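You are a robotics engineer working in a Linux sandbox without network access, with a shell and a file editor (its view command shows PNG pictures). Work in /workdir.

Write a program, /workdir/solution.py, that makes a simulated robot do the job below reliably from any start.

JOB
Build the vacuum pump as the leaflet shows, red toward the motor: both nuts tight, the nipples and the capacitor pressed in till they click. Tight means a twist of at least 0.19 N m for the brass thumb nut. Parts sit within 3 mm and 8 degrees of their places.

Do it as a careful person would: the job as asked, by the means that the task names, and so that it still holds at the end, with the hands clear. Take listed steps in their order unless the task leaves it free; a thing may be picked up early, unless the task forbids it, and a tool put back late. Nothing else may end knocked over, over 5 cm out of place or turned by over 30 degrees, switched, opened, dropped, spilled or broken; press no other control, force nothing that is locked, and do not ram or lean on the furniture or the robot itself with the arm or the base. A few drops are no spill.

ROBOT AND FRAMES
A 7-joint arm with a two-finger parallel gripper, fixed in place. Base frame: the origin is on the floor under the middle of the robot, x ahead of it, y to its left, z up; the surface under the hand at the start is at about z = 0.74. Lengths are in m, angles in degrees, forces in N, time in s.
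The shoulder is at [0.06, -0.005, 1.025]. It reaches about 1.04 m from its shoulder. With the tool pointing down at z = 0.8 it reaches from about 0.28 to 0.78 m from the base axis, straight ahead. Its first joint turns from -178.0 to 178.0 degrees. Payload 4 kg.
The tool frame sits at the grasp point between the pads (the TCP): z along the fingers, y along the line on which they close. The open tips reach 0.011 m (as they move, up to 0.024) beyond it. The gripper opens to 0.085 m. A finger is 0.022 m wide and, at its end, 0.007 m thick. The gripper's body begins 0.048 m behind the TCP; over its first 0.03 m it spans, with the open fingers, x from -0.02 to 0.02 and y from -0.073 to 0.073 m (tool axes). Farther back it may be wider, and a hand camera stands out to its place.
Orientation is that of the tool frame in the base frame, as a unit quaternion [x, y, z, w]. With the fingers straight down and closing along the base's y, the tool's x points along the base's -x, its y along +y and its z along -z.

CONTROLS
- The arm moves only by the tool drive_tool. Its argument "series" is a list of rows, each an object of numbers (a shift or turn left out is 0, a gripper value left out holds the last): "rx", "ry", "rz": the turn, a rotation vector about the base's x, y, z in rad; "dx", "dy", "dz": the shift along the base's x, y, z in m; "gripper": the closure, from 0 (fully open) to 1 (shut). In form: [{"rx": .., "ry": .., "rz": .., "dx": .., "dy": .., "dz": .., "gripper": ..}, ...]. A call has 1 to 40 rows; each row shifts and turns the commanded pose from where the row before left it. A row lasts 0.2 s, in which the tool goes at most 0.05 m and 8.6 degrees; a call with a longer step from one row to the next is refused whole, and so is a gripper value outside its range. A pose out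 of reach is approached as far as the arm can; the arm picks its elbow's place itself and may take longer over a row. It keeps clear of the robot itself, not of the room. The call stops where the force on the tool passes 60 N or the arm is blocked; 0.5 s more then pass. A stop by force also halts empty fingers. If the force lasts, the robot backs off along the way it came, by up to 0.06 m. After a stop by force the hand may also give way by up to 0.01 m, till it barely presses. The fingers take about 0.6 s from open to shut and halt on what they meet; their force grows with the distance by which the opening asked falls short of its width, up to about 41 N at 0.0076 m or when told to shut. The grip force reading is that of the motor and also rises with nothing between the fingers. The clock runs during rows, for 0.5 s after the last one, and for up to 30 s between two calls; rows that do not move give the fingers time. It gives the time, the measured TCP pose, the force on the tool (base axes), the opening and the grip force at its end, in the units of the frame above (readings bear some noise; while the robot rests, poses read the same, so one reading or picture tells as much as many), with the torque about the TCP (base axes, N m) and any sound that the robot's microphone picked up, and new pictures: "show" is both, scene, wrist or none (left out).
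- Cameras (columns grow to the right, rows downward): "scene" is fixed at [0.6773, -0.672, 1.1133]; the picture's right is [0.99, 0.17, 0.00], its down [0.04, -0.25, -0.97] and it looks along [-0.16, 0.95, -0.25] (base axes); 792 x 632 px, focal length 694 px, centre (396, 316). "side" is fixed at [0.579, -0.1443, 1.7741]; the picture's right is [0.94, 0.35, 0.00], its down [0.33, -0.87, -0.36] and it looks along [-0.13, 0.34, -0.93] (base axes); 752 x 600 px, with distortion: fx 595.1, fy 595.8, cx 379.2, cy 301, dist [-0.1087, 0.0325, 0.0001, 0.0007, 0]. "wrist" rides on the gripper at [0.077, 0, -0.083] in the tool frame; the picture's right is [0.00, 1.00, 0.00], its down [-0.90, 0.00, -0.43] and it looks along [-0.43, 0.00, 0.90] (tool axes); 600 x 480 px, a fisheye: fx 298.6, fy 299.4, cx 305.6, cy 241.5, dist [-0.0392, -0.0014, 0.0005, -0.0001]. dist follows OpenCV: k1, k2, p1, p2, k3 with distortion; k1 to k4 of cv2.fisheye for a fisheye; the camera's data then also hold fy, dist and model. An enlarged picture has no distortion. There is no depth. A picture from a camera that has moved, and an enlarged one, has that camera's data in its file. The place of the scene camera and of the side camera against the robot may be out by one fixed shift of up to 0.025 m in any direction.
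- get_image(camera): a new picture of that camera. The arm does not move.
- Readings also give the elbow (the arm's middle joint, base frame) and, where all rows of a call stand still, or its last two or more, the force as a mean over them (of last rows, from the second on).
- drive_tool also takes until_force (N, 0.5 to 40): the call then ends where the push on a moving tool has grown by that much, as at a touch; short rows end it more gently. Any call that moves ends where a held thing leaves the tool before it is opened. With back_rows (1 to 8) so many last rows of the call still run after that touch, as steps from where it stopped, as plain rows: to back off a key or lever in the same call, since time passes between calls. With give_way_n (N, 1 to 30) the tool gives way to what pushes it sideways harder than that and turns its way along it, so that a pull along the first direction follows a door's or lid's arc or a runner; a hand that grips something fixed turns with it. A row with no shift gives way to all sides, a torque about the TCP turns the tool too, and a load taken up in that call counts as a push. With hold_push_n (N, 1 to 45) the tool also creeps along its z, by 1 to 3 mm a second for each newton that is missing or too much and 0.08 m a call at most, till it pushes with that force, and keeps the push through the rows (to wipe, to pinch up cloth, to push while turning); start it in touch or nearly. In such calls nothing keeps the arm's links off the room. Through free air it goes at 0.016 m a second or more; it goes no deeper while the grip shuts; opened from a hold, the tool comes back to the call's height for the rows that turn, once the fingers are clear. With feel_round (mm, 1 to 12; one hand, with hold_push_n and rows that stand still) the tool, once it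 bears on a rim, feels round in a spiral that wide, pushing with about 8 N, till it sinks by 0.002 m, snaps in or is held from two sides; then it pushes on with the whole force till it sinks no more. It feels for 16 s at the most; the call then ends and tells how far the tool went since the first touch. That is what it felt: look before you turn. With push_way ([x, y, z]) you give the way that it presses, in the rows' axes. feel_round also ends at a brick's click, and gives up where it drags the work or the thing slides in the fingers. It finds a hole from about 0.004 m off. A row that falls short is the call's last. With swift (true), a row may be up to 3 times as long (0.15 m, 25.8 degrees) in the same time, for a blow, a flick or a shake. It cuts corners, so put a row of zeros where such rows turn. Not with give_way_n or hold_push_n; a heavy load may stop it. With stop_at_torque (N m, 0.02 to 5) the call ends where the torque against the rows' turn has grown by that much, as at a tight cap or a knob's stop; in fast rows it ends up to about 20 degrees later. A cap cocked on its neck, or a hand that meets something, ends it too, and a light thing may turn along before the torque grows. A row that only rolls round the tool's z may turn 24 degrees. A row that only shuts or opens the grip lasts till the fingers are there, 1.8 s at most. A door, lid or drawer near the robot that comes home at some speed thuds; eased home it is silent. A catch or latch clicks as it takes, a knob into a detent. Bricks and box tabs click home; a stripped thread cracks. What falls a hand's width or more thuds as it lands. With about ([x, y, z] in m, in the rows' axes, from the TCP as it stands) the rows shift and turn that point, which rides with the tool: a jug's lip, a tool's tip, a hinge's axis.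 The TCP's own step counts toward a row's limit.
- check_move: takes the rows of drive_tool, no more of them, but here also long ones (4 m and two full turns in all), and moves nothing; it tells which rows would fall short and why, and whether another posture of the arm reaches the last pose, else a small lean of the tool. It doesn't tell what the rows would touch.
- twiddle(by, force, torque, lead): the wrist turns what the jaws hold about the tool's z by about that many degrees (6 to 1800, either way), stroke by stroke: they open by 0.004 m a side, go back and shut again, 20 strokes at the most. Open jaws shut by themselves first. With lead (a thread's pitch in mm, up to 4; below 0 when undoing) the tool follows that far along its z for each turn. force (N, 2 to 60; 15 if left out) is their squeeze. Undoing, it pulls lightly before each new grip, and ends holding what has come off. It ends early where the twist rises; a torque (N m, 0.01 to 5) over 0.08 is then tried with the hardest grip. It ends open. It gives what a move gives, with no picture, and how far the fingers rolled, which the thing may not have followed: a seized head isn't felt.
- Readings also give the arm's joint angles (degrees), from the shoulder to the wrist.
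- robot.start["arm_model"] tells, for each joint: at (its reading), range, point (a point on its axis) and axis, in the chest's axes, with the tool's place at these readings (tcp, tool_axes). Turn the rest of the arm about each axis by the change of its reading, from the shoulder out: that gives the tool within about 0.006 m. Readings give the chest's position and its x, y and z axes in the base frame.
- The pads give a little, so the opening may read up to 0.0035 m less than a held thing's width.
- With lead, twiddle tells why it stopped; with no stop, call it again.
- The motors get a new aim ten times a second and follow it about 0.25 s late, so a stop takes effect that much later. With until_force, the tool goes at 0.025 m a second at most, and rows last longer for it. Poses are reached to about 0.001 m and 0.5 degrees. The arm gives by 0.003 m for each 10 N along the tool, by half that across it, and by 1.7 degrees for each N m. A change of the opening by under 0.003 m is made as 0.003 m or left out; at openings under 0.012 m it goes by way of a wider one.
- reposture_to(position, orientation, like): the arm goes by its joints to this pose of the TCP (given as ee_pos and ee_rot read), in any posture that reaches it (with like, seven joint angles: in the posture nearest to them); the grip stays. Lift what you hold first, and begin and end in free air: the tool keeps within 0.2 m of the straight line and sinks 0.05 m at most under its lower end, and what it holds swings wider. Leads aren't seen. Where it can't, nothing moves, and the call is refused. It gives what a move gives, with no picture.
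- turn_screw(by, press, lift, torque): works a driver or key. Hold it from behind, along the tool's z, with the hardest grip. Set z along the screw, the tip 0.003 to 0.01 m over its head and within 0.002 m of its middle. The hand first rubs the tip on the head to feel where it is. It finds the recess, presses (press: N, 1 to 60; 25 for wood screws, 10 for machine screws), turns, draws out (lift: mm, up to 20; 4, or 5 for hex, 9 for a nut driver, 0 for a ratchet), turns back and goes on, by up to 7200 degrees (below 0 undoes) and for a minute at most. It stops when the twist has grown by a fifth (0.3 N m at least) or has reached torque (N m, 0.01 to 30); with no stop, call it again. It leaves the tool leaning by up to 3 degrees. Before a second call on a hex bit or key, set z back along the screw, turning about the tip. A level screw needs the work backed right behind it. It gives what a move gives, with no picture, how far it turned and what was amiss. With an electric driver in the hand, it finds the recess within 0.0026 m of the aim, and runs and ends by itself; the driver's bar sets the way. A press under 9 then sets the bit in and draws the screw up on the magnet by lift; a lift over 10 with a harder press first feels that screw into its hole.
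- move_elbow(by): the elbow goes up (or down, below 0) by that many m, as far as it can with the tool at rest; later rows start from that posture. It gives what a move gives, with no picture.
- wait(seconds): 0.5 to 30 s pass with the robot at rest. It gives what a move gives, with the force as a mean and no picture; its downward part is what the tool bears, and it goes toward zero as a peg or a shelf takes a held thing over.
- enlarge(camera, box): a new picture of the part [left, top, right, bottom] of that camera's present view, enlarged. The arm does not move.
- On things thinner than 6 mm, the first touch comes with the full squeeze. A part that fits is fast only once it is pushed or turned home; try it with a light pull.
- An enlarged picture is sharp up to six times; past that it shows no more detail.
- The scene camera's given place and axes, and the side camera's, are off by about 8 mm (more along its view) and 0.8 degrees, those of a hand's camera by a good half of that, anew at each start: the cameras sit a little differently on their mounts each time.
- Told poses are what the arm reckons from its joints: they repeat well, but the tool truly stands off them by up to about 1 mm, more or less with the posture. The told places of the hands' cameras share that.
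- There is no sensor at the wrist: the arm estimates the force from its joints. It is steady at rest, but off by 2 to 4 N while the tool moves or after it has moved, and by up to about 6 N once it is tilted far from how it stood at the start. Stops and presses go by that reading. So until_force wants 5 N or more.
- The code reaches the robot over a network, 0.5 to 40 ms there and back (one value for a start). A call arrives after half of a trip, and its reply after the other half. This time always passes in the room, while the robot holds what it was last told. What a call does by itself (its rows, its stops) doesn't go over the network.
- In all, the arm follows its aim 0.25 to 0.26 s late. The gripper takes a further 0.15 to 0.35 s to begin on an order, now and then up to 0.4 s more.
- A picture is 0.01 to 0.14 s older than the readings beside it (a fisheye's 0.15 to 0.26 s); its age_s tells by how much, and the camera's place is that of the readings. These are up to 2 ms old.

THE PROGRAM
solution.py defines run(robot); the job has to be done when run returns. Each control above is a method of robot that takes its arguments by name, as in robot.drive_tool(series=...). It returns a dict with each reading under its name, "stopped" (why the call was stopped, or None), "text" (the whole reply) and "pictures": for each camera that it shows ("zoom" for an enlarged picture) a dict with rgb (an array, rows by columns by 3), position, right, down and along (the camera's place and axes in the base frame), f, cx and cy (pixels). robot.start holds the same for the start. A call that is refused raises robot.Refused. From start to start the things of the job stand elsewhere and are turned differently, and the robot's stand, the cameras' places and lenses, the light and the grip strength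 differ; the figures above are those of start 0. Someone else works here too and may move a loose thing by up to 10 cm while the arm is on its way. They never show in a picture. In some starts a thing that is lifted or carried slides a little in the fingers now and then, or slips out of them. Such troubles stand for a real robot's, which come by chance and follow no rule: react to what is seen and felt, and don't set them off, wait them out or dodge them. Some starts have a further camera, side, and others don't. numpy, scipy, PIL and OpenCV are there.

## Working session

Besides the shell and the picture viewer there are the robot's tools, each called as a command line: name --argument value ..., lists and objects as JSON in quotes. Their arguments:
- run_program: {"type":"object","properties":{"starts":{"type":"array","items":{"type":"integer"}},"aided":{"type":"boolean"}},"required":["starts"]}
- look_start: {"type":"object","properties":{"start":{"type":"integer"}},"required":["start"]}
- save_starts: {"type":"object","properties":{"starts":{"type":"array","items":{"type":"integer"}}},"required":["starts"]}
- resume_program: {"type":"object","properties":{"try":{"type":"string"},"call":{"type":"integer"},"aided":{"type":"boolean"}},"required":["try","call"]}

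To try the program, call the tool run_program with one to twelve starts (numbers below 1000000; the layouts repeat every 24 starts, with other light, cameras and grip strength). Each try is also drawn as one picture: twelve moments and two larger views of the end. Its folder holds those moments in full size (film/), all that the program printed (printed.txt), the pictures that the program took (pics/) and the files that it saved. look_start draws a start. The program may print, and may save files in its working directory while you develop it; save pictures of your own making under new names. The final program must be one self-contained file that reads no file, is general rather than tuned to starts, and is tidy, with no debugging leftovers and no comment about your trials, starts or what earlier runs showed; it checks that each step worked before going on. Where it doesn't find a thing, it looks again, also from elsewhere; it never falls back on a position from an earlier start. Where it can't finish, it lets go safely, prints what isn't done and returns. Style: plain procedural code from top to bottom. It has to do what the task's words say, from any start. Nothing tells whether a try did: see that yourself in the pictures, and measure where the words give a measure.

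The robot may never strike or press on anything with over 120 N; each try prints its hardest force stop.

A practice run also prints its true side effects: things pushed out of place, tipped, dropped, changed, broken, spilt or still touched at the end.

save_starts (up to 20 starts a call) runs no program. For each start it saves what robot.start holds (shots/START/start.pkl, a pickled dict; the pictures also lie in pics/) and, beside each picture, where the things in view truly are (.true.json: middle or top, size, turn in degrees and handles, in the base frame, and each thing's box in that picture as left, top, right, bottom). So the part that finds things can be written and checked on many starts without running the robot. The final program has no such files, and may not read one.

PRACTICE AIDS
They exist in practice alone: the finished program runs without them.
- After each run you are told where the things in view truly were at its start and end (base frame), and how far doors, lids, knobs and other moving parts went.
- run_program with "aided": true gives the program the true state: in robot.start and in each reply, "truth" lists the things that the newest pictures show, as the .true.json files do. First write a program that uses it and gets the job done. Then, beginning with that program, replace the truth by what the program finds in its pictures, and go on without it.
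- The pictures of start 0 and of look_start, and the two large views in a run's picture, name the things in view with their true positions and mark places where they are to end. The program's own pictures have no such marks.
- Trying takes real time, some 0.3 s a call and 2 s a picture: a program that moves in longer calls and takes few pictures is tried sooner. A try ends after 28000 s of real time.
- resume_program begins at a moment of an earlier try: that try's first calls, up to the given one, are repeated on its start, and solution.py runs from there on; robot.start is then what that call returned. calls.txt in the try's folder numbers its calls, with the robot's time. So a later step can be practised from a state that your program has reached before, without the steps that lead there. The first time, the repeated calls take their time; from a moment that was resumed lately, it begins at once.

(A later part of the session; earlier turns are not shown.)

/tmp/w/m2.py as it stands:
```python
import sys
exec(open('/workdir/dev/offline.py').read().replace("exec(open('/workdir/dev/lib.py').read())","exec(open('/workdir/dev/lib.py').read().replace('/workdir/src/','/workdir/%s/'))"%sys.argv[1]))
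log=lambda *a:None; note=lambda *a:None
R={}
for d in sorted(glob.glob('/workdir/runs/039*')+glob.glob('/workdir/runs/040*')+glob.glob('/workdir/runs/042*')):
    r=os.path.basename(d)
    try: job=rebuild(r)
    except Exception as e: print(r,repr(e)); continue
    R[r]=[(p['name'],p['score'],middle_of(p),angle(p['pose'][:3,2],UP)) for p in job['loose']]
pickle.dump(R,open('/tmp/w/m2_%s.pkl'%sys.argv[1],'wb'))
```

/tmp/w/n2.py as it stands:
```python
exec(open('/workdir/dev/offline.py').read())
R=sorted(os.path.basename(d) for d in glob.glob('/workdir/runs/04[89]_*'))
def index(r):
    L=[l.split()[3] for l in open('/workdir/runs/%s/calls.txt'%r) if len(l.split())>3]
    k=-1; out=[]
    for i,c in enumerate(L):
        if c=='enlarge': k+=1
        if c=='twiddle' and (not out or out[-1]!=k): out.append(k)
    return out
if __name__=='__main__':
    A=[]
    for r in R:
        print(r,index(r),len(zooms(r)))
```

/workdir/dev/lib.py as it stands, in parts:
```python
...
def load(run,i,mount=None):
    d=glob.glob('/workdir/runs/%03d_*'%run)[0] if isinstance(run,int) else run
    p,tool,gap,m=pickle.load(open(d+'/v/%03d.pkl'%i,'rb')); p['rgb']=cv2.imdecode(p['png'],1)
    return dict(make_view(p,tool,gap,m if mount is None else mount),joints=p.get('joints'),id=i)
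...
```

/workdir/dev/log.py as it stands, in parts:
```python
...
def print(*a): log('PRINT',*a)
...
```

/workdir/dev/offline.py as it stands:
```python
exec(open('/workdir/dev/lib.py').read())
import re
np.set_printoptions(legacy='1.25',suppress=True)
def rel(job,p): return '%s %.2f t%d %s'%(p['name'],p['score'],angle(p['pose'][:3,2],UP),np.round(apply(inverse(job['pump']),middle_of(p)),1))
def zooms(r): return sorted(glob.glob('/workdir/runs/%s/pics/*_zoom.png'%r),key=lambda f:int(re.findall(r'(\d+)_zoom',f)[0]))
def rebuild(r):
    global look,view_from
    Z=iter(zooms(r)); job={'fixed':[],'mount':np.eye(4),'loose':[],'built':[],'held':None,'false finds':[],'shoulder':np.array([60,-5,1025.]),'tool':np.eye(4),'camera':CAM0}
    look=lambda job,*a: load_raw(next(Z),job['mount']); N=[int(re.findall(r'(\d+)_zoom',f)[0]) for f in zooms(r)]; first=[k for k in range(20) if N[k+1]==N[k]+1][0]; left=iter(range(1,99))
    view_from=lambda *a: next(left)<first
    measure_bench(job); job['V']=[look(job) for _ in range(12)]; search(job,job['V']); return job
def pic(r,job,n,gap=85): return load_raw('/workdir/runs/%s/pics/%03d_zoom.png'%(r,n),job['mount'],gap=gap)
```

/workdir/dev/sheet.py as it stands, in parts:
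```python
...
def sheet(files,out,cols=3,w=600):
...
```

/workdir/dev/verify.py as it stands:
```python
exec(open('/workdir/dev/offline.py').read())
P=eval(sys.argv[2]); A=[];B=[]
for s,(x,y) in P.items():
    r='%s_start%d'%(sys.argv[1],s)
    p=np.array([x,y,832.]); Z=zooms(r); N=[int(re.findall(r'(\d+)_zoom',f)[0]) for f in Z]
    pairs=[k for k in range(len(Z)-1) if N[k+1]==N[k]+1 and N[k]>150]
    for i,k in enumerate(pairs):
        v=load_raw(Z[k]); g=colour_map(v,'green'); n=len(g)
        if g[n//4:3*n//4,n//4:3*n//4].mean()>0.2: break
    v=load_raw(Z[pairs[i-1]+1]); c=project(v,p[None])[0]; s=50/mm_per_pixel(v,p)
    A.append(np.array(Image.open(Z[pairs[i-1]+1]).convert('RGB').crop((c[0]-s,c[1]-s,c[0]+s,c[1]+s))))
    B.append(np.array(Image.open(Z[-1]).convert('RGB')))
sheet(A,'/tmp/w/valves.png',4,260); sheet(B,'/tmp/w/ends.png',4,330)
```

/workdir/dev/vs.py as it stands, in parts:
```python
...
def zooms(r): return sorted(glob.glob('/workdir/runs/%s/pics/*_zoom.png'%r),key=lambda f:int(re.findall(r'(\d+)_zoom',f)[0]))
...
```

View /tmp/w/a.png

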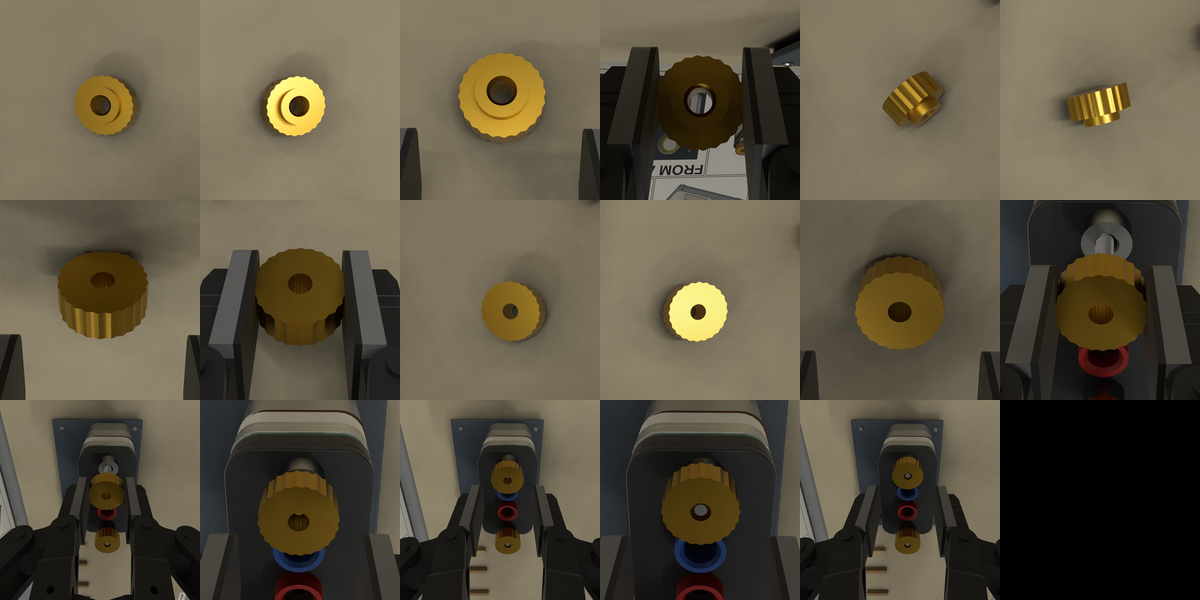

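```bash
cd /workdir && cp -r src src_v53 && cp solution.py dev/clean53.py && diff dev/clean48.py solution.py | head -150; sed -e "s/for d in sorted(\(.*\)):/for d in sorted(\1)[int(sys.argv[2])::2]:/" -e "s/m2_%s.pkl'%sys.argv\[1\]/m2_new%s.pkl'%sys.argv[2]/" /tmp/w/m2.py > /tmp/w/m2b.py; time (OMP_NUM_THREADS=1 python3 /tmp/w/m2b.py src 0 & OMP_NUM_THREADS=1 python3 /tmp/w/m2b.py src 1; wait); python3 - <<'E'
import pickle,numpy as np
O=pickle.load(open('/tmp/w/m2_old.pkl','rb')); N={**pickle.load(open('/tmp/w/m2_new0.pkl','rb')),**pickle.load(open('/tmp/w/m2_new1.pkl','rb'))}
for r in O:
    d=[(a[0],round(a[1],2)) for a in O[r] if not any(b[0]==a[0] and np.linalg.norm(a[2]-b[2])<3 and abs(a[3]-b[3])<10 for b in N[r])]
    print(r,len(O[r]),len(N[r]),d,[(round(float(b[1]),2),round(b[3])) for b in N[r] if b[0]=='nut'])
E
```

```text
140,141c140,141
<     "nut": make_model([solid([(8, 0), (8, 4, 0), (12.3, 4), (12.3, 14)]),
<                        hole([(3.2, 0), (3.2, 14)])], 14, 14, 0.9, 0.4),
---
>     "nut": make_model([solid([(12.3, 4), (12.3, 14)]), solid([(7.5, 0), (7.5, 4, 0)]),
>                        hole([(4.3, 0), (3.2, 1.3, 0), (3.2, 14)])], 14, 14, 0.9, 0.4),
172a173,174
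> # This turns the nut over and leaves its knurled rim where it is.
> NUT_OVER = shift(z=18) @ turn("x", 180)
1137a1140,1152
> def refine(job, views, name, guess, others):
>     """Fits a part freely, and also as resting flat. Gives the likelier of the two as (likelihood, pose)."""
>     model = model_of(name)
>     reaches = (2, 1.2, 0.8, 0.5) if model["round"] else (4, 3, 2, 1.2, 0.7)
>     free = fit(views, model, guess, (3, 3, 3, 8, 8, 8), reaches, others)
>     tilt = min(PARTS[name][2], key=lambda rest: abs(rest - angle(free[:3, 2], UP)))
>     middle = apply(free, model["middle"])
>     flat = resting(model, (*middle[:2], ground(job, middle)), heading(free[:3, 2 if tilt % 180 else 0]), tilt)
>     flat = fit(views, model, flat, (3, 3, 0.05, 0.01, 0.01, 8), reaches, others)
>     return best_of([(likelihood(views, model, free, others), free),
>                     (1.08 * likelihood(views, model, flat, others), flat)], 1)[0]
> 
> 
1140c1155
<     model, tilts = model_of(name), PARTS[name][2]
---
>     model = model_of(name)
1150,1159c1165,1168
<     reaches = (2, 1.2, 0.8, 0.5) if model["round"] else (4, 3, 2, 1.2, 0.7)
<     found = []
<     for _, guess in best_of(sweep(views, model, [turned(model, pose, spin) for spin in spins], within, others), 2):
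<         free = fit(views, model, guess, (3, 3, 3, 8, 8, 8), reaches, others)
<         tilt = min(tilts, key=lambda rest: abs(rest - angle(free[:3, 2], UP)))
<         middle = apply(free, model["middle"])
<         flat = resting(model, (*middle[:2], ground(job, middle)), heading(free[:3, 2 if tilt % 180 else 0]), tilt)
<         flat = fit(views, model, flat, (3, 3, 0.05, 0.01, 0.01, 8), reaches, others)
<         found += [(likelihood(views, model, free, others), free), (1.08 * likelihood(views, model, flat, others), flat)]
<     support, pose = best_of(found, 1)[0]
---
>     guesses = best_of(sweep(views, model, [turned(model, pose, spin) for spin in spins], within, others), 2)
>     support, pose = best_of([refine(job, views, name, guess, others) for _, guess in guesses], 1)[0]
>     if name == "nut" and abs(pose[2, 2]) > 0.8 and hub_on_top(views, pose, others) != (pose[2, 2] < 0):
>         pose = refine(job, views, name, pose @ NUT_OVER, others)[1]
1191a1201,1208
> def hub_on_top(views, pose, others):
>     """Tells if a nut that stands on one of its ends shows its hub, as it does only when it is upside down."""
>     model = MODELS["nut"]
>     guesses = [pose] if pose[2, 2] < 0 else [pose @ NUT_OVER, turned(model, pose, turn("x", 180))]
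>     poses = [fit(views, model, guess, (2, 2, 2, 3, 3, 3), (1.2, 0.8, 0.5), others) for guess in guesses]
>     return max(edge_support(views, model, pose, others, first_shape=1) for pose in poses) > 0.45
> 
> 
1552c1569,1570
<     return part["pose"][2, 2] > 0.9 and any((core_distance(rim, tops) < rim["profile"][0, 0]) & (tops[:, 2] > 0))
---
>     entered = tops[:, 2] > 0 if part["pose"][2, 2] > 0 else tops[:, 2] < rim["profile"][-1, 1]
>     return abs(part["pose"][2, 2]) > 0.9 and any((core_distance(rim, tops) < rim["profile"][0, 0]) & entered)
1558,1559c1576,1577
<     middle = middle_of(part)
<     tool = pose_of(middle) @ tipping(part["pose"][:3, 2], UP) @ pose_of(-middle) @ tool
---
>     middle, axis = middle_of(part), part["pose"][:3, 2]
>     tool = pose_of(middle) @ tipping(axis, np.sign(axis[2]) * UP) @ pose_of(-middle) @ tool
1631a1650,1651
>     if part["name"] == "nut" and pose[2, 2] > 0.8 and hub_on_top([view], pose, others):
>         pose = pose @ NUT_OVER
2034,2035c2054,2055
<     """Sets down what the hand still holds and takes the hand up, away from the pump."""
<     for _ in range(3):
---
>     """Sets down what the hand still holds, if need be right under it, and takes the hand up, away from the pump."""
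>     for attempt in range(4):
2037c2057
<             if job["held"] is not None:
---
>             if job["held"] is not None and attempt < 2:
2038a2059,2062
>             if job["held"] is not None:
>                 feel_to(job, raised(job["aim"], job["bench"][2, 3] - job["aim"][2, 3]), 8)
>                 let_go(job, 12)
>                 rise(job, 40)
039_start296 15 15 [] [(0.86, 0), (0.85, 14)]
039_start297 15 15 [] [(0.94, 0), (0.91, 0)]
039_start298 15 15 [('nut', np.float64(0.83))] [(0.85, 0), (0.84, 0)]
039_start299 15 15 [] [(0.86, 0), (0.85, 0)]
039_start300 15 15 [] [(0.99, 0), (0.86, 15)]
039_start302 15 15 [] [(1.0, 0), (0.93, 0)]
040_start303 15 15 [('nut', np.float64(0.81))] [(1.02, 0), (0.82, 0)]
040_start305 15 15 [] [(0.92, 0), (0.83, 0)]
040_start306 15 15 [] [(0.89, 0), (0.84, 14)]
040_start307 15 15 [] [(0.92, 12), (0.93, 0)]
040_start308 15 15 [] [(0.92, 0), (0.93, 0)]
040_start309 15 15 [] [(0.88, 0), (0.96, 0)]
042_start25 15 15 [] [(0.88, 5), (0.82, 4)]
042_start296 15 15 [] [(0.87, 0), (0.85, 14)]
042_start303 15 15 [] [(1.0, 0), (0.85, 10)]
042_start308 15 15 [] [(0.9, 0), (0.95, 0)]
042_start4 15 15 [] [(0.94, 0), (0.92, 0)]
042_start59 15 15 [] [(0.87, 0), (0.84, 0)]
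real	4m24.717s
user	8m29.328s
sys	0m0.686s
```

```bash
cd /workdir && python3 - <<'E'
import pickle,numpy as np
O=pickle.load(open('/tmp/w/m2_old.pkl','rb')); N={**pickle.load(open('/tmp/w/m2_new0.pkl','rb')),**pickle.load(open('/tmp/w/m2_new1.pkl','rb'))}
for r in ('039_start298','040_start303'):
    for D in (O,N): print(r,[(np.round(b[2],1).tolist(),round(b[3])) for b in D[r] if b[0]=='nut'])
E
cmp solution.py dev/clean53.py && grep -c "# dev\|log(\" \|open(" solution.py; python3 -m pyflakes solution.py
```

```text
039_start298 [([916.0, 62.0, 756.4], 0), ([655.9, 78.0, 755.8], 11)]
039_start298 [([654.6, 78.0, 756.4], 0), ([916.0, 62.0, 756.4], 0)]
040_start303 [([476.4, 58.8, 755.5], 0), ([520.4, -193.7, 754.5], 11)]
040_start303 [([476.4, 58.8, 755.5], 0), ([519.1, -194.3, 755.5], 0)]
0
python3.13: No module named pyflakes
```

run_program --starts '[436,437,438,439,440,441,442,443,444,445,446,447]'

```text
start 436: the program ran to its end; ended at 1224 s after 630 calls; force stops 0; side effects: none; picture: runs/053_start436/film.png
truly, at the start (base frame, m): piston middle [0.467, 0.23, 0.759], turned 139.0 degrees; diaphragm middle [0.221, 0.546, 0.757], turned 132.0 degrees; chamber plate middle [0.296, 0.395, 0.756], turned -41.0 degrees; valve plate middle [0.167, 0.461, 0.755], turned 140.0 degrees; red valve middle [0.359, 0.252, 0.757], turned 123.0 degrees; blue valve middle [0.395, 0.353, 0.757], turned 20.0 degrees; pump gasket middle [0.42, 0.479, 0.759], turned -45.0 degrees; pump head middle [0.715, 0.183, 0.76], turned 138.0 degrees; steel collar middle [0.484, 0.102, 0.754], turned -3.0 degrees; steel collar middle [0.668, -0.008, 0.754], turned 140.0 degrees; brass thumb nut middle [0.641, 0.362, 0.757], turned -178.0 degrees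; brass thumb nut middle [0.6, 0.023, 0.757], turned -175.0 degrees; red hose nipple middle [0.752, 0.081, 0.758], turned -40.0 degrees; blue hose nipple middle [0.636, -0.041, 0.758], turned 121.0 degrees; motor capacitor middle [0.627, 0.077, 0.762], turned 62.0 degrees; pump body middle [0.515, 0.313, 0.809], turned -45.0 degrees
truly, at the end (base frame, m): piston middle [0.53, 0.278, 0.797], turned 64.0 degrees; diaphragm middle [0.53, 0.278, 0.813], turned -45.0 degrees; chamber plate middle [0.531, 0.278, 0.815], turned 135.0 degrees; valve plate middle [0.53, 0.278, 0.826], turned -45.0 degrees; red valve middle [0.522, 0.286, 0.832], turned 37.0 degrees; blue valve middle [0.539, 0.268, 0.832], turned -25.0 degrees; pump gasket middle [0.53, 0.277, 0.832], turned 135.0 degrees; pump head middle [0.53, 0.278, 0.844], turned -45.0 degrees; steel collar middle [0.502, 0.306, 0.851], turned -49.0 degrees; steel collar middle [0.558, 0.251, 0.851], turned 101.0 degrees; brass thumb nut middle [0.502, 0.306, 0.862], turned 92.0 degrees; brass thumb nut middle [0.558, 0.25, 0.862], turned 93.0 degrees; red hose nipple middle [0.521, 0.287, 0.863], turned -122.0 degrees; blue hose nipple middle [0.539, 0.269, 0.863], turned -148.0 degrees; motor capacitor middle [0.507, 0.374, 0.784], turned -23.0 degrees; pump body middle [0.516, 0.313, 0.809], turned -45.0 degrees
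The pump is built.

start 437: the program ran to its end; ended at 1366 s after 735 calls; force stops 0; side effects: none; picture: runs/053_start437/film.png
truly, at the start (base frame, m): piston middle [0.516, 0.18, 0.759], turned 125.0 degrees; diaphragm middle [0.442, 0.506, 0.767], turned 121.0 degrees; chamber plate middle [0.247, 0.513, 0.756], turned -101.0 degrees; valve plate middle [0.27, 0.365, 0.755], turned 41.0 degrees; red valve middle [0.413, 0.339, 0.757], turned -69.0 degrees; blue valve middle [0.488, 0.221, 0.757], turned -30.0 degrees; pump gasket middle [0.491, 0.48, 0.759], turned -45.0 degrees; pump head middle [0.77, 0.207, 0.76], turned -45.0 degrees; steel collar middle [0.889, 0.221, 0.744], turned -96.0 degrees; steel collar middle [0.75, 0.122, 0.754], turned -31.0 degrees; brass thumb nut middle [0.38, 0.29, 0.757], turned -112.0 degrees; brass thumb nut middle [0.723, 0.08, 0.757], turned 60.0 degrees; red hose nipple middle [0.723, -0.064, 0.758], turned 99.0 degrees; blue hose nipple middle [0.849, 0.061, 0.758], turned 75.0 degrees; motor capacitor middle [0.878, 0.141, 0.763], turned 138.0 degrees
truly, at the end (base frame, m): piston middle [0.601, 0.278, 0.797], turned 64.0 degrees; diaphragm middle [0.6, 0.278, 0.813], turned -45.0 degrees; chamber plate middle [0.601, 0.278, 0.815], turned 135.0 degrees; valve plate middle [0.6, 0.277, 0.826], turned -45.0 degrees; red valve middle [0.592, 0.286, 0.832], turned -170.0 degrees; blue valve middle [0.609, 0.269, 0.832], turned -105.0 degrees; pump gasket middle [0.601, 0.277, 0.832], turned 135.0 degrees; pump head middle [0.601, 0.278, 0.844], turned -45.0 degrees; steel collar middle [0.629, 0.25, 0.851], turned -158.0 degrees; steel collar middle [0.574, 0.305, 0.851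], turned -92.0 degrees; brass thumb nut middle [0.628, 0.25, 0.862], turned 112.0 degrees; brass thumb nut middle [0.573, 0.306, 0.862], turned -31.0 degrees; red hose nipple middle [0.592, 0.287, 0.863], turned -110.0 degrees; blue hose nipple middle [0.61, 0.269, 0.863], turned -106.0 degrees; motor capacitor middle [0.578, 0.374, 0.784], turned -36.0 degrees; pump body middle [0.586, 0.313, 0.809], turned -45.0 degrees
valve plate: it slipped out of the fingers
red valve: it is no longer where it was
head: it slipped out of the fingers
The pump is built.

start 438: the program ran to its end; ended at 1266 s after 663 calls; force stops 0; side effects: none; picture: runs/053_start438/film.png
truly, at the start (base frame, m): piston middle [0.304, 0.38, 0.759], turned -75.0 degrees; diaphragm middle [0.232, 0.533, 0.757], turned 104.0 degrees; chamber plate middle [0.122, 0.672, 0.756], turned 110.0 degrees; valve plate middle [0.366, 0.284, 0.755], turned 96.0 degrees; red valve middle [0.38, 0.399, 0.757], turned -42.0 degrees; blue valve middle [0.337, 0.431, 0.757], turned 19.0 degrees; pump gasket middle [0.349, 0.621, 0.759], turned -45.0 degrees; pump head middle [0.629, 0.349, 0.76], turned -45.0 degrees; steel collar middle [0.528, 0.264, 0.754], turned -125.0 degrees; steel collar middle [0.701, 0.238, 0.754], turned -109.0 degrees; brass thumb nut middle [0.509, 0.352, 0.757], turned -72.0 degrees; brass thumb nut middle [0.567, 0.078, 0.757], turned 99.0 degrees; red hose nipple middle [0.613, 0.123, 0.758], turned 143.0 degrees; blue hose nipple middle [0.69, 0.283, 0.758], turned -131.0 degrees; motor capacitor middle [0.626, 0.276, 0.762], turned 55.0 degrees; pump body middle [0.445, 0.455, 0.809], turned -45.0 degrees
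truly, at the end (base frame, m): piston middle [0.459, 0.419, 0.797], turned 0.0 degrees; diaphragm middle [0.459, 0.419, 0.813], turned 135.0 degrees; chamber plate middle [0.459, 0.419, 0.815], turned 135.0 degrees; valve plate middle [0.459, 0.42, 0.826], turned 135.0 degrees; red valve middle [0.45, 0.428, 0.832], turned 79.0 degrees; blue valve middle [0.468, 0.411, 0.832], turned 94.0 degrees; pump gasket middle [0.459, 0.419, 0.832], turned -45.0 degrees; pump head middle [0.459, 0.419, 0.844], turned -45.0 degrees; steel collar middle [0.431, 0.446, 0.851], turned -21.0 degrees; steel collar middle [0.487, 0.392, 0.851], turned 176.0 degrees; brass thumb nut middle [0.431, 0.447, 0.862], turned -150.0 degrees; brass thumb nut middle [0.486, 0.392, 0.862], turned -21.0 degrees; red hose nipple middle [0.451, 0.428, 0.863], turned -11.0 degrees; blue hose nipple middle [0.468, 0.41, 0.863], turned 22.0 degrees; motor capacitor middle [0.437, 0.516, 0.784], turned -34.0 degrees; pump body middle [0.445, 0.455, 0.809], turned -45.0 degrees
The pump is built.

start 439: the program ran to its end; ended at 1442 s after 773 calls; force stops 0; side effects: none; picture: runs/053_start439/film.png
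truly, at the start (base frame, m): piston middle [0.278, 0.351, 0.759], turned 30.0 degrees; diaphragm middle [0.195, 0.596, 0.761], turned 0.0 degrees; chamber plate middle [0.248, 0.215, 0.754], turned -40.0 degrees; valve plate middle [0.096, 0.424, 0.755], turned 52.0 degrees; red valve middle [0.344, 0.256, 0.757], turned -63.0 degrees; blue valve middle [0.245, 0.317, 0.757], turned 137.0 degrees; pump gasket middle [0.349, 0.479, 0.759], turned -45.0 degrees; pump head middle [0.755, 0.148, 0.76], turned 76.0 degrees; steel collar middle [0.303, 0.147, 0.744], turned -69.0 degrees; steel collar middle [0.619, 0.132, 0.754], turned 47.0 degrees; brass thumb nut middle [0.443, 0.155, 0.757], turned 121.0 degrees; brass thumb nut middle [0.537, 0.098, 0.757], turned 120.0 degrees; red hose nipple middle [0.681, 0.06, 0.758], turned 61.0 degrees; blue hose nipple middle [0.547, 0.025, 0.758], turned 114.0 degrees; motor capacitor middle [0.619, 0.011, 0.762], turned 28.0 degrees; pump body middle [0.445, 0.313, 0.809], turned -45.0 degrees
truly, at the end (base frame, m): piston middle [0.459, 0.278, 0.797], turned -76.0 degrees; diaphragm middle [0.459, 0.278, 0.813], turned -45.0 degrees; chamber plate middle [0.459, 0.279, 0.815], turned -45.0 degrees; valve plate middle [0.459, 0.278, 0.826], turned -46.0 degrees; red valve middle [0.451, 0.287, 0.832], turned -153.0 degrees; blue valve middle [0.468, 0.269, 0.832], turned 32.0 degrees; pump gasket middle [0.459, 0.278, 0.832], turned 135.0 degrees; pump head middle [0.46, 0.278, 0.844], turned -45.0 degrees; steel collar middle [0.432, 0.306, 0.851], turned -144.0 degrees; steel collar middle [0.487, 0.25, 0.851], turned -15.0 degrees; brass thumb nut middle [0.487, 0.25, 0.862], turned -144.0 degrees; brass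 thumb nut middle [0.432, 0.306, 0.862], turned 10.0 degrees; red hose nipple middle [0.451, 0.286, 0.863], turned -80.0 degrees; blue hose nipple middle [0.469, 0.269, 0.863], turned -78.0 degrees; motor capacitor middle [0.437, 0.374, 0.784], turned -18.0 degrees; pump body middle [0.445, 0.313, 0.809], turned -45.0 degrees
nut: it slipped out of the fingers
nut: it slipped out of the fingers
The pump is built.

start 440: the program ran to its end; ended at 1480 s after 769 calls; force stops 0; side effects: none; picture: runs/053_start440/film.png
truly, at the start (base frame, m): piston middle [0.557, 0.321, 0.759], turned 115.0 degrees; diaphragm middle [0.724, 0.438, 0.756], turned -12.0 degrees; chamber plate middle [0.47, 0.545, 0.756], turned -19.0 degrees; valve plate middle [0.395, 0.417, 0.755], turned 87.0 degrees; red valve middle [0.455, 0.3, 0.757], turned 138.0 degrees; blue valve middle [0.462, 0.126, 0.757], turned -75.0 degrees; pump gasket middle [0.636, 0.342, 0.759], turned -90.0 degrees; pump head middle [0.653, -0.057, 0.76], turned 88.0 degrees; steel collar middle [0.726, 0.155, 0.748], turned -89.0 degrees; steel collar middle [0.483, -0.111, 0.754], turned 14.0 degrees; brass thumb nut middle [0.424, -0.029, 0.757], turned 85.0 degrees; brass thumb nut middle [0.538, -0.154, 0.757], turned 5.0 degrees; red hose nipple middle [0.683, -0.155, 0.758], turned -164.0 degrees; blue hose nipple middle [0.416, -0.148, 0.758], turned 45.0 degrees; motor capacitor middle [0.476, -0.18, 0.762], turned 18.0 degrees
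truly, at the end (base frame, m): piston middle [0.571, 0.122, 0.797], turned 175.0 degrees; diaphragm middle [0.571, 0.122, 0.813], turned 90.0 degrees; chamber plate middle [0.571, 0.122, 0.815], turned 90.0 degrees; valve plate middle [0.572, 0.123, 0.826], turned 90.0 degrees; red valve middle [0.571, 0.135, 0.832], turned -178.0 degrees; blue valve middle [0.572, 0.11, 0.832], turned -1.0 degrees; pump gasket middle [0.571, 0.123, 0.832], turned -90.0 degrees; pump head middle [0.572, 0.122, 0.844], turned -90.0 degrees; steel collar middle [0.571, 0.16, 0.851], turned -145.0 degrees; steel collar middle [0.572, 0.083, 0.851], turned 110.0 degrees; brass thumb nut middle [0.571, 0.161, 0.862], turned 125.0 degrees; brass thumb nut middle [0.571, 0.083, 0.862], turned 52.0 degrees; red hose nipple middle [0.572, 0.135, 0.863], turned -88.0 degrees; blue hose nipple middle [0.572, 0.11, 0.863], turned 22.0 degrees; motor capacitor middle [0.623, 0.206, 0.785], turned -114.0 degrees; pump body middle [0.586, 0.157, 0.809], turned -90.0 degrees
collar: it slipped out of the fingers
red nipple: it slipped out of the fingers
red nipple: the fingers did not get round it
The pump is built.

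start 441: the program ran to its end; ended at 1294 s after 668 calls; force stops 0; side effects: none; picture: runs/053_start441/film.png
truly, at the start (base frame, m): piston middle [0.438, 0.377, 0.759], turned -45.0 degrees; diaphragm middle [0.428, 0.527, 0.766], turned 173.0 degrees; chamber plate middle [0.452, 0.19, 0.756], turned -120.0 degrees; valve plate middle [0.267, 0.395, 0.755], turned 39.0 degrees; red valve middle [0.495, 0.279, 0.757], turned -34.0 degrees; blue valve middle [0.439, 0.295, 0.757], turned 28.0 degrees; pump gasket middle [0.491, 0.479, 0.759], turned -45.0 degrees; pump head middle [0.718, -0.062, 0.76], turned -151.0 degrees; steel collar middle [0.609, 0.158, 0.754], turned -156.0 degrees; steel collar middle [0.606, 0.026, 0.754], turned -29.0 degrees; brass thumb nut middle [0.36, 0.295, 0.757], turned -10.0 degrees; brass thumb nut middle [0.703, 0.038, 0.757], turned -33.0 degrees; red hose nipple middle [0.807, 0.004, 0.758], turned 98.0 degrees; blue hose nipple middle [0.781, 0.111, 0.758], turned 85.0 degrees; motor capacitor middle [0.851, 0.076, 0.762], turned 16.0 degrees; pump body middle [0.586, 0.313, 0.809], turned -45.0 degrees
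truly, at the end (base frame, m): piston middle [0.601, 0.278, 0.797], turned -136.0 degrees; diaphragm middle [0.601, 0.278, 0.813], turned 135.0 degrees; chamber plate middle [0.601, 0.278, 0.815], turned 135.0 degrees; valve plate middle [0.601, 0.278, 0.826], turned -45.0 degrees; red valve middle [0.592, 0.286, 0.832], turned -124.0 degrees; blue valve middle [0.61, 0.269, 0.832], turned -61.0 degrees; pump gasket middle [0.6, 0.277, 0.832], turned 135.0 degrees; pump head middle [0.601, 0.278, 0.844], turned -45.0 degrees; steel collar middle [0.574, 0.306, 0.851], turned 142.0 degrees; steel collar middle [0.628, 0.251, 0.851], turned -68.0 degrees; brass thumb nut middle [0.628, 0.25, 0.862], turned -163.0 degrees; brass thumb nut middle [0.573, 0.306, 0.862], turned -129.0 degrees; red hose nipple middle [0.592, 0.287, 0.863], turned 168.0 degrees; blue hose nipple middle [0.61, 0.269, 0.863], turned 170.0 degrees; motor capacitor middle [0.578, 0.374, 0.784], turned -46.0 degrees; pump body middle [0.587, 0.313, 0.809], turned -45.0 degrees
The pump is built.

start 442: the program ran to its end; ended at 1249 s after 654 calls; force stops 0; side effects: none; picture: runs/053_start442/film.png
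truly, at the start (base frame, m): piston middle [0.44, 0.273, 0.759], turned -136.0 degrees; diaphragm middle [0.387, 0.413, 0.757], turned -140.0 degrees; chamber plate middle [0.294, 0.447, 0.756], turned 41.0 degrees; valve plate middle [0.422, 0.124, 0.755], turned -31.0 degrees; red valve middle [0.469, 0.247, 0.757], turned -123.0 degrees; blue valve middle [0.475, 0.163, 0.757], turned 67.0 degrees; pump gasket middle [0.491, 0.409, 0.759], turned -45.0 degrees; pump head middle [0.77, 0.136, 0.76], turned -45.0 degrees; steel collar middle [0.484, 0.077, 0.754], turned 41.0 degrees; steel collar middle [0.701, -0.056, 0.754], turned 6.0 degrees; brass thumb nut middle [0.655, 0.078, 0.757], turned 24.0 degrees; brass thumb nut middle [0.917, 0.063, 0.757], turned 61.0 degrees; red hose nipple middle [0.743, 0.08, 0.758], turned -17.0 degrees; blue hose nipple middle [0.873, 0.005, 0.758], turned 119.0 degrees; motor capacitor middle [0.757, -0.023, 0.762], turned -46.0 degrees; pump body middle [0.586, 0.243, 0.809], turned -45.0 degrees
truly, at the end (base frame, m): piston middle [0.601, 0.207, 0.797], turned 147.0 degrees; diaphragm middle [0.601, 0.208, 0.813], turned 135.0 degrees; chamber plate middle [0.601, 0.207, 0.815], turned -46.0 degrees; valve plate middle [0.601, 0.207, 0.826], turned -46.0 degrees; red valve middle [0.592, 0.215, 0.832], turned 162.0 degrees; blue valve middle [0.61, 0.197, 0.832], turned 6.0 degrees; pump gasket middle [0.601, 0.207, 0.832], turned -45.0 degrees; pump head middle [0.601, 0.207, 0.844], turned -45.0 degrees; steel collar middle [0.573, 0.234, 0.851], turned -21.0 degrees; steel collar middle [0.628, 0.18, 0.851], turned -39.0 degrees; brass thumb nut middle [0.573, 0.235, 0.862], turned -88.0 degrees; brass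 thumb nut middle [0.628, 0.179, 0.862], turned -4.0 degrees; red hose nipple middle [0.592, 0.216, 0.863], turned -148.0 degrees; blue hose nipple middle [0.61, 0.198, 0.863], turned 169.0 degrees; motor capacitor middle [0.579, 0.303, 0.784], turned -54.0 degrees; pump body middle [0.587, 0.243, 0.809], turned -45.0 degrees
The pump is built.

start 443: the program ran to its end; ended at 1331 s after 704 calls; force stops 0; side effects: none; picture: runs/053_start443/film.png
truly, at the start (base frame, m): piston middle [0.327, 0.38, 0.759], turned 36.0 degrees; diaphragm middle [0.172, 0.305, 0.757], turned -53.0 degrees; chamber plate middle [0.088, 0.457, 0.756], turned -164.0 degrees; valve plate middle [0.324, 0.612, 0.755], turned 35.0 degrees; red valve middle [0.371, 0.241, 0.757], turned -127.0 degrees; blue valve middle [0.264, 0.307, 0.757], turned 52.0 degrees; pump gasket middle [0.349, 0.479, 0.759], turned -45.0 degrees; pump head middle [0.746, 0.1, 0.76], turned 29.0 degrees; steel collar middle [0.385, 0.131, 0.754], turned 95.0 degrees; steel collar middle [0.673, 0.025, 0.754], turned 126.0 degrees; brass thumb nut middle [0.337, 0.198, 0.757], turned 162.0 degrees; brass thumb nut middle [0.596, 0.146, 0.757], turned 44.0 degrees; red hose nipple middle [0.523, 0.013, 0.758], turned 132.0 degrees; blue hose nipple middle [0.494, 0.031, 0.758], turned 19.0 degrees; motor capacitor middle [0.568, 0.004, 0.762], turned 31.0 degrees; pump body middle [0.445, 0.313, 0.809], turned -45.0 degrees
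truly, at the end (base frame, m): piston middle [0.459, 0.278, 0.797], turned -69.0 degrees; diaphragm middle [0.459, 0.278, 0.813], turned 135.0 degrees; chamber plate middle [0.46, 0.277, 0.815], turned 134.0 degrees; valve plate middle [0.46, 0.278, 0.826], turned -45.0 degrees; red valve middle [0.451, 0.286, 0.832], turned 146.0 degrees; blue valve middle [0.468, 0.268, 0.832], turned -53.0 degrees; pump gasket middle [0.46, 0.277, 0.832], turned 135.0 degrees; pump head middle [0.46, 0.278, 0.844], turned -45.0 degrees; steel collar middle [0.432, 0.305, 0.851], turned 21.0 degrees; steel collar middle [0.486, 0.25, 0.851], turned 81.0 degrees; brass thumb nut middle [0.487, 0.25, 0.862], turned 20.0 degrees; brass thumb nut middle [0.432, 0.305, 0.862], turned -66.0 degrees; red hose nipple middle [0.451, 0.287, 0.863], turned -133.0 degrees; blue hose nipple middle [0.469, 0.269, 0.863], turned -79.0 degrees; motor capacitor middle [0.437, 0.374, 0.785], turned 11.0 degrees; pump body middle [0.445, 0.313, 0.809], turned -45.0 degrees
red valve: the fingers did not get round it
The pump is built.

start 444: the program ran to its end; ended at 1338 s after 702 calls; force stops 0; side effects: none; picture: runs/053_start444/film.png
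truly, at the start (base frame, m): piston middle [0.419, 0.35, 0.759], turned 128.0 degrees; diaphragm middle [0.321, 0.642, 0.767], turned 132.0 degrees; chamber plate middle [0.28, 0.71, 0.756], turned -176.0 degrees; valve plate middle [0.213, 0.431, 0.755], turned -168.0 degrees; red valve middle [0.367, 0.412, 0.757], turned 100.0 degrees; blue valve middle [0.395, 0.308, 0.757], turned -49.0 degrees; pump gasket middle [0.42, 0.55, 0.759], turned -45.0 degrees; pump head middle [0.735, 0.306, 0.76], turned -39.0 degrees; steel collar middle [0.868, 0.212, 0.754], turned 23.0 degrees; steel collar middle [0.565, 0.08, 0.754], turned 14.0 degrees; brass thumb nut middle [0.506, 0.238, 0.757], turned -28.0 degrees; brass thumb nut middle [0.622, 0.012, 0.757], turned -94.0 degrees; red hose nipple middle [0.637, 0.109, 0.758], turned 159.0 degrees; blue hose nipple middle [0.687, 0.261, 0.758], turned -55.0 degrees; motor capacitor middle [0.683, 0.048, 0.763], turned -102.0 degrees; pump body middle [0.515, 0.384, 0.809], turned -45.0 degrees
truly, at the end (base frame, m): piston middle [0.53, 0.349, 0.797], turned 39.0 degrees; diaphragm middle [0.53, 0.348, 0.813], turned -46.0 degrees; chamber plate middle [0.529, 0.349, 0.815], turned 135.0 degrees; valve plate middle [0.53, 0.348, 0.826], turned 135.0 degrees; red valve middle [0.522, 0.357, 0.832], turned -5.0 degrees; blue valve middle [0.539, 0.34, 0.832], turned -140.0 degrees; pump gasket middle [0.53, 0.348, 0.832], turned 135.0 degrees; pump head middle [0.529, 0.349, 0.844], turned -45.0 degrees; steel collar middle [0.557, 0.321, 0.851], turned 9.0 degrees; steel collar middle [0.503, 0.377, 0.851], turned -47.0 degrees; brass thumb nut middle [0.502, 0.376, 0.862], turned -165.0 degrees; brass thumb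 nut middle [0.557, 0.321, 0.862], turned 157.0 degrees; red hose nipple middle [0.521, 0.358, 0.863], turned 178.0 degrees; blue hose nipple middle [0.538, 0.34, 0.863], turned -119.0 degrees; motor capacitor middle [0.507, 0.445, 0.784], turned -62.0 degrees; pump body middle [0.516, 0.384, 0.809], turned -45.0 degrees
The pump is built.

start 445: the program ran to its end; ended at 1336 s after 676 calls; force stops 0; side effects: none; picture: runs/053_start445/film.png
truly, at the start (base frame, m): piston middle [0.426, 0.252, 0.759], turned 109.0 degrees; diaphragm middle [0.155, 0.421, 0.757], turned -64.0 degrees; chamber plate middle [0.223, 0.523, 0.756], turned -128.0 degrees; valve plate middle [0.474, 0.14, 0.755], turned 13.0 degrees; red valve middle [0.378, 0.33, 0.757], turned 26.0 degrees; blue valve middle [0.334, 0.31, 0.757], turned -38.0 degrees; pump gasket middle [0.42, 0.479, 0.759], turned -45.0 degrees; pump head middle [0.699, 0.207, 0.76], turned -45.0 degrees; steel collar middle [0.37, 0.155, 0.748], turned 125.0 degrees; steel collar middle [0.772, 0.161, 0.754], turned -180.0 degrees; brass thumb nut middle [0.783, -0.004, 0.747], turned 116.0 degrees; brass thumb nut middle [0.646, -0.054, 0.757], turned -114.0 degrees; red hose nipple middle [0.794, 0.096, 0.758], turned -143.0 degrees; blue hose nipple middle [0.75, 0.024, 0.758], turned 28.0 degrees; motor capacitor middle [0.623, 0.018, 0.762], turned 71.0 degrees; pump body middle [0.515, 0.313, 0.809], turned -45.0 degrees
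truly, at the end (base frame, m): piston middle [0.53, 0.278, 0.797], turned 49.0 degrees; diaphragm middle [0.53, 0.278, 0.813], turned 134.0 degrees; chamber plate middle [0.531, 0.278, 0.815], turned 135.0 degrees; valve plate middle [0.53, 0.277, 0.826], turned -45.0 degrees; red valve middle [0.521, 0.286, 0.832], turned -61.0 degrees; blue valve middle [0.539, 0.268, 0.832], turned -128.0 degrees; pump gasket middle [0.529, 0.278, 0.832], turned 135.0 degrees; pump head middle [0.53, 0.278, 0.844], turned -45.0 degrees; steel collar middle [0.503, 0.305, 0.851], turned 99.0 degrees; steel collar middle [0.557, 0.25, 0.851], turned 110.0 degrees; brass thumb nut middle [0.558, 0.25, 0.862], turned 49.0 degrees; brass thumb nut middle [0.503, 0.306, 0.862], turned 151.0 degrees; red hose nipple middle [0.521, 0.287, 0.863], turned 169.0 degrees; blue hose nipple middle [0.539, 0.269, 0.863], turned -109.0 degrees; motor capacitor middle [0.508, 0.374, 0.784], turned -99.0 degrees; pump body middle [0.516, 0.313, 0.809], turned -45.0 degrees
collar: the fingers did not get round it
The pump is built.

start 446: the program ran to its end; ended at 1277 s after 663 calls; force stops 0; side effects: none; picture: runs/053_start446/film.png
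truly, at the start (base frame, m): piston middle [0.592, 0.256, 0.759], turned 167.0 degrees; diaphragm middle [0.701, 0.391, 0.765], turned 127.0 degrees; chamber plate middle [0.488, 0.423, 0.756], turned 62.0 degrees; valve plate middle [0.477, 0.282, 0.755], turned -144.0 degrees; red valve middle [0.528, 0.209, 0.757], turned -173.0 degrees; blue valve middle [0.527, 0.141, 0.757], turned 70.0 degrees; pump gasket middle [0.686, 0.292, 0.759], turned -90.0 degrees; pump head middle [0.627, -0.23, 0.76], turned 95.0 degrees; steel collar middle [0.725, 0.036, 0.754], turned -78.0 degrees; steel collar middle [0.685, -0.228, 0.754], turned -98.0 degrees; brass thumb nut middle [0.478, -0.021, 0.757], turned 103.0 degrees; brass thumb nut middle [0.74, -0.245, 0.757], turned -97.0 degrees; red hose nipple middle [0.565, -0.097, 0.758], turned 20.0 degrees; blue hose nipple middle [0.57, -0.245, 0.758], turned -28.0 degrees; motor capacitor middle [0.532, -0.207, 0.762], turned -22.0 degrees; pump body middle [0.636, 0.107, 0.809], turned -90.0 degrees
truly, at the end (base frame, m): piston middle [0.621, 0.072, 0.797], turned -133.0 degrees; diaphragm middle [0.621, 0.072, 0.813], turned -90.0 degrees; chamber plate middle [0.621, 0.072, 0.815], turned 91.0 degrees; valve plate middle [0.621, 0.073, 0.826], turned -90.0 degrees; red valve middle [0.621, 0.085, 0.832], turned -113.0 degrees; blue valve middle [0.621, 0.06, 0.832], turned 146.0 degrees; pump gasket middle [0.621, 0.071, 0.832], turned -90.0 degrees; pump head middle [0.622, 0.072, 0.844], turned -89.0 degrees; steel collar middle [0.621, 0.111, 0.851], turned 12.0 degrees; steel collar middle [0.621, 0.033, 0.851], turned 7.0 degrees; brass thumb nut middle [0.621, 0.111, 0.862], turned 136.0 degrees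; brass thumb nut middle [0.622, 0.033, 0.862], turned -68.0 degrees; red hose nipple middle [0.622, 0.085, 0.863], turned 14.0 degrees; blue hose nipple middle [0.622, 0.06, 0.863], turned 43.0 degrees; motor capacitor middle [0.673, 0.156, 0.784], turned -56.0 degrees; pump body middle [0.636, 0.107, 0.809], turned -90.0 degrees
The pump is built.

start 447: the program ran to its end; ended at 1335 s after 713 calls; force stops 0; side effects: none; picture: runs/053_start447/film.png
truly, at the start (base frame, m): piston middle [0.526, 0.307, 0.759], turned -90.0 degrees; diaphragm middle [0.681, 0.391, 0.763], turned -64.0 degrees; chamber plate middle [0.531, 0.472, 0.756], turned -90.0 degrees; valve plate middle [0.412, 0.49, 0.755], turned -126.0 degrees; red valve middle [0.451, 0.277, 0.757], turned -90.0 degrees; blue valve middle [0.503, 0.224, 0.757], turned -143.0 degrees; pump gasket middle [0.636, 0.342, 0.759], turned -90.0 degrees; pump head middle [0.677, -0.057, 0.76], turned -35.0 degrees; steel collar middle [0.426, 0.231, 0.754], turned -173.0 degrees; steel collar middle [0.696, -0.134, 0.754], turned -81.0 degrees; brass thumb nut middle [0.476, 0.058, 0.757], turned -74.0 degrees; brass thumb nut middle [0.518, -0.195, 0.757], turned -14.0 degrees; red hose nipple middle [0.542, -0.072, 0.758], turned 105.0 degrees; blue hose nipple middle [0.396, -0.176, 0.758], turned -154.0 degrees; motor capacitor middle [0.592, -0.096, 0.762], turned 10.0 degrees; pump body middle [0.586, 0.157, 0.809], turned -90.0 degrees
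truly, at the end (base frame, m): piston middle [0.571, 0.122, 0.797], turned -32.0 degrees; diaphragm middle [0.571, 0.122, 0.813], turned -90.0 degrees; chamber plate middle [0.571, 0.122, 0.815], turned -90.0 degrees; valve plate middle [0.571, 0.122, 0.826], turned -90.0 degrees; red valve middle [0.571, 0.134, 0.832], turned -30.0 degrees; blue valve middle [0.571, 0.109, 0.832], turned -78.0 degrees; pump gasket middle [0.571, 0.122, 0.832], turned -90.0 degrees; pump head middle [0.571, 0.122, 0.844], turned -90.0 degrees; steel collar middle [0.571, 0.162, 0.851], turned -112.0 degrees; steel collar middle [0.571, 0.083, 0.851], turned 156.0 degrees; brass thumb nut middle [0.571, 0.161, 0.862], turned -19.0 degrees; brass thumb nut middle [0.571, 0.083, 0.862], turned 33.0 degrees; red hose nipple middle [0.571, 0.134, 0.863], turned -78.0 degrees; blue hose nipple middle [0.571, 0.109, 0.863], turned -16.0 degrees; motor capacitor middle [0.623, 0.206, 0.785], turned -111.0 degrees; pump body middle [0.586, 0.157, 0.809], turned -90.0 degrees
valve plate: it slipped out of the fingers
collar: it slipped out of the fingers
collar: it slipped out of the fingers
The pump is built.
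```

```bash
cd /workdir && cmp solution.py dev/clean53.py && cmp solution.py runs/053_start447/solution.py && echo same && python3 dev/verify.py 053 "{436:(530,278),437:(601,278),438:(459,419),439:(459,278),440:(571,122),441:(601,278),442:(601,207),443:(459,278),444:(530,349),445:(530,278),446:(621,72),447:(571,122)}" && cat > /tmp/w/n10.py <<'E'
__name__='x'
exec(open('/tmp/w/n2.py').read())
A=[]
for s in range(436,448):
    r='053_start%d'%s; Z=zooms(r); I=index(r); print(s,I,end='; '); I=[k for k in I if k+2 not in I]
    for k in I:
        im=np.array(Image.open(Z[k+1]).convert('RGB')); n=len(im); A.append(im[n//5:-n//5,n//5:-n//5])
sheet(A,'/tmp/w/a.png',8,140)
E
python3 /tmp/w/n10.py; ls runs/053_start439/film
```

```text
same
436 [101, 110]; 437 [122, 131]; 438 [101, 110]; 439 [112, 136]; 440 [114, 123]; 441 [101, 110]; 442 [101, 114]; 443 [110, 119]; 444 [107, 116]; 445 [112, 121]; 446 [105, 114]; 447 [122, 131]; 00_0s.png
01_37s.png
02_77s.png
03_133s.png
04_189s.png
05_265s.png
06_422s.png
07_584s.png
08_894s.png
09_1085s.png
10_1272s.png
11_1442s.png
```

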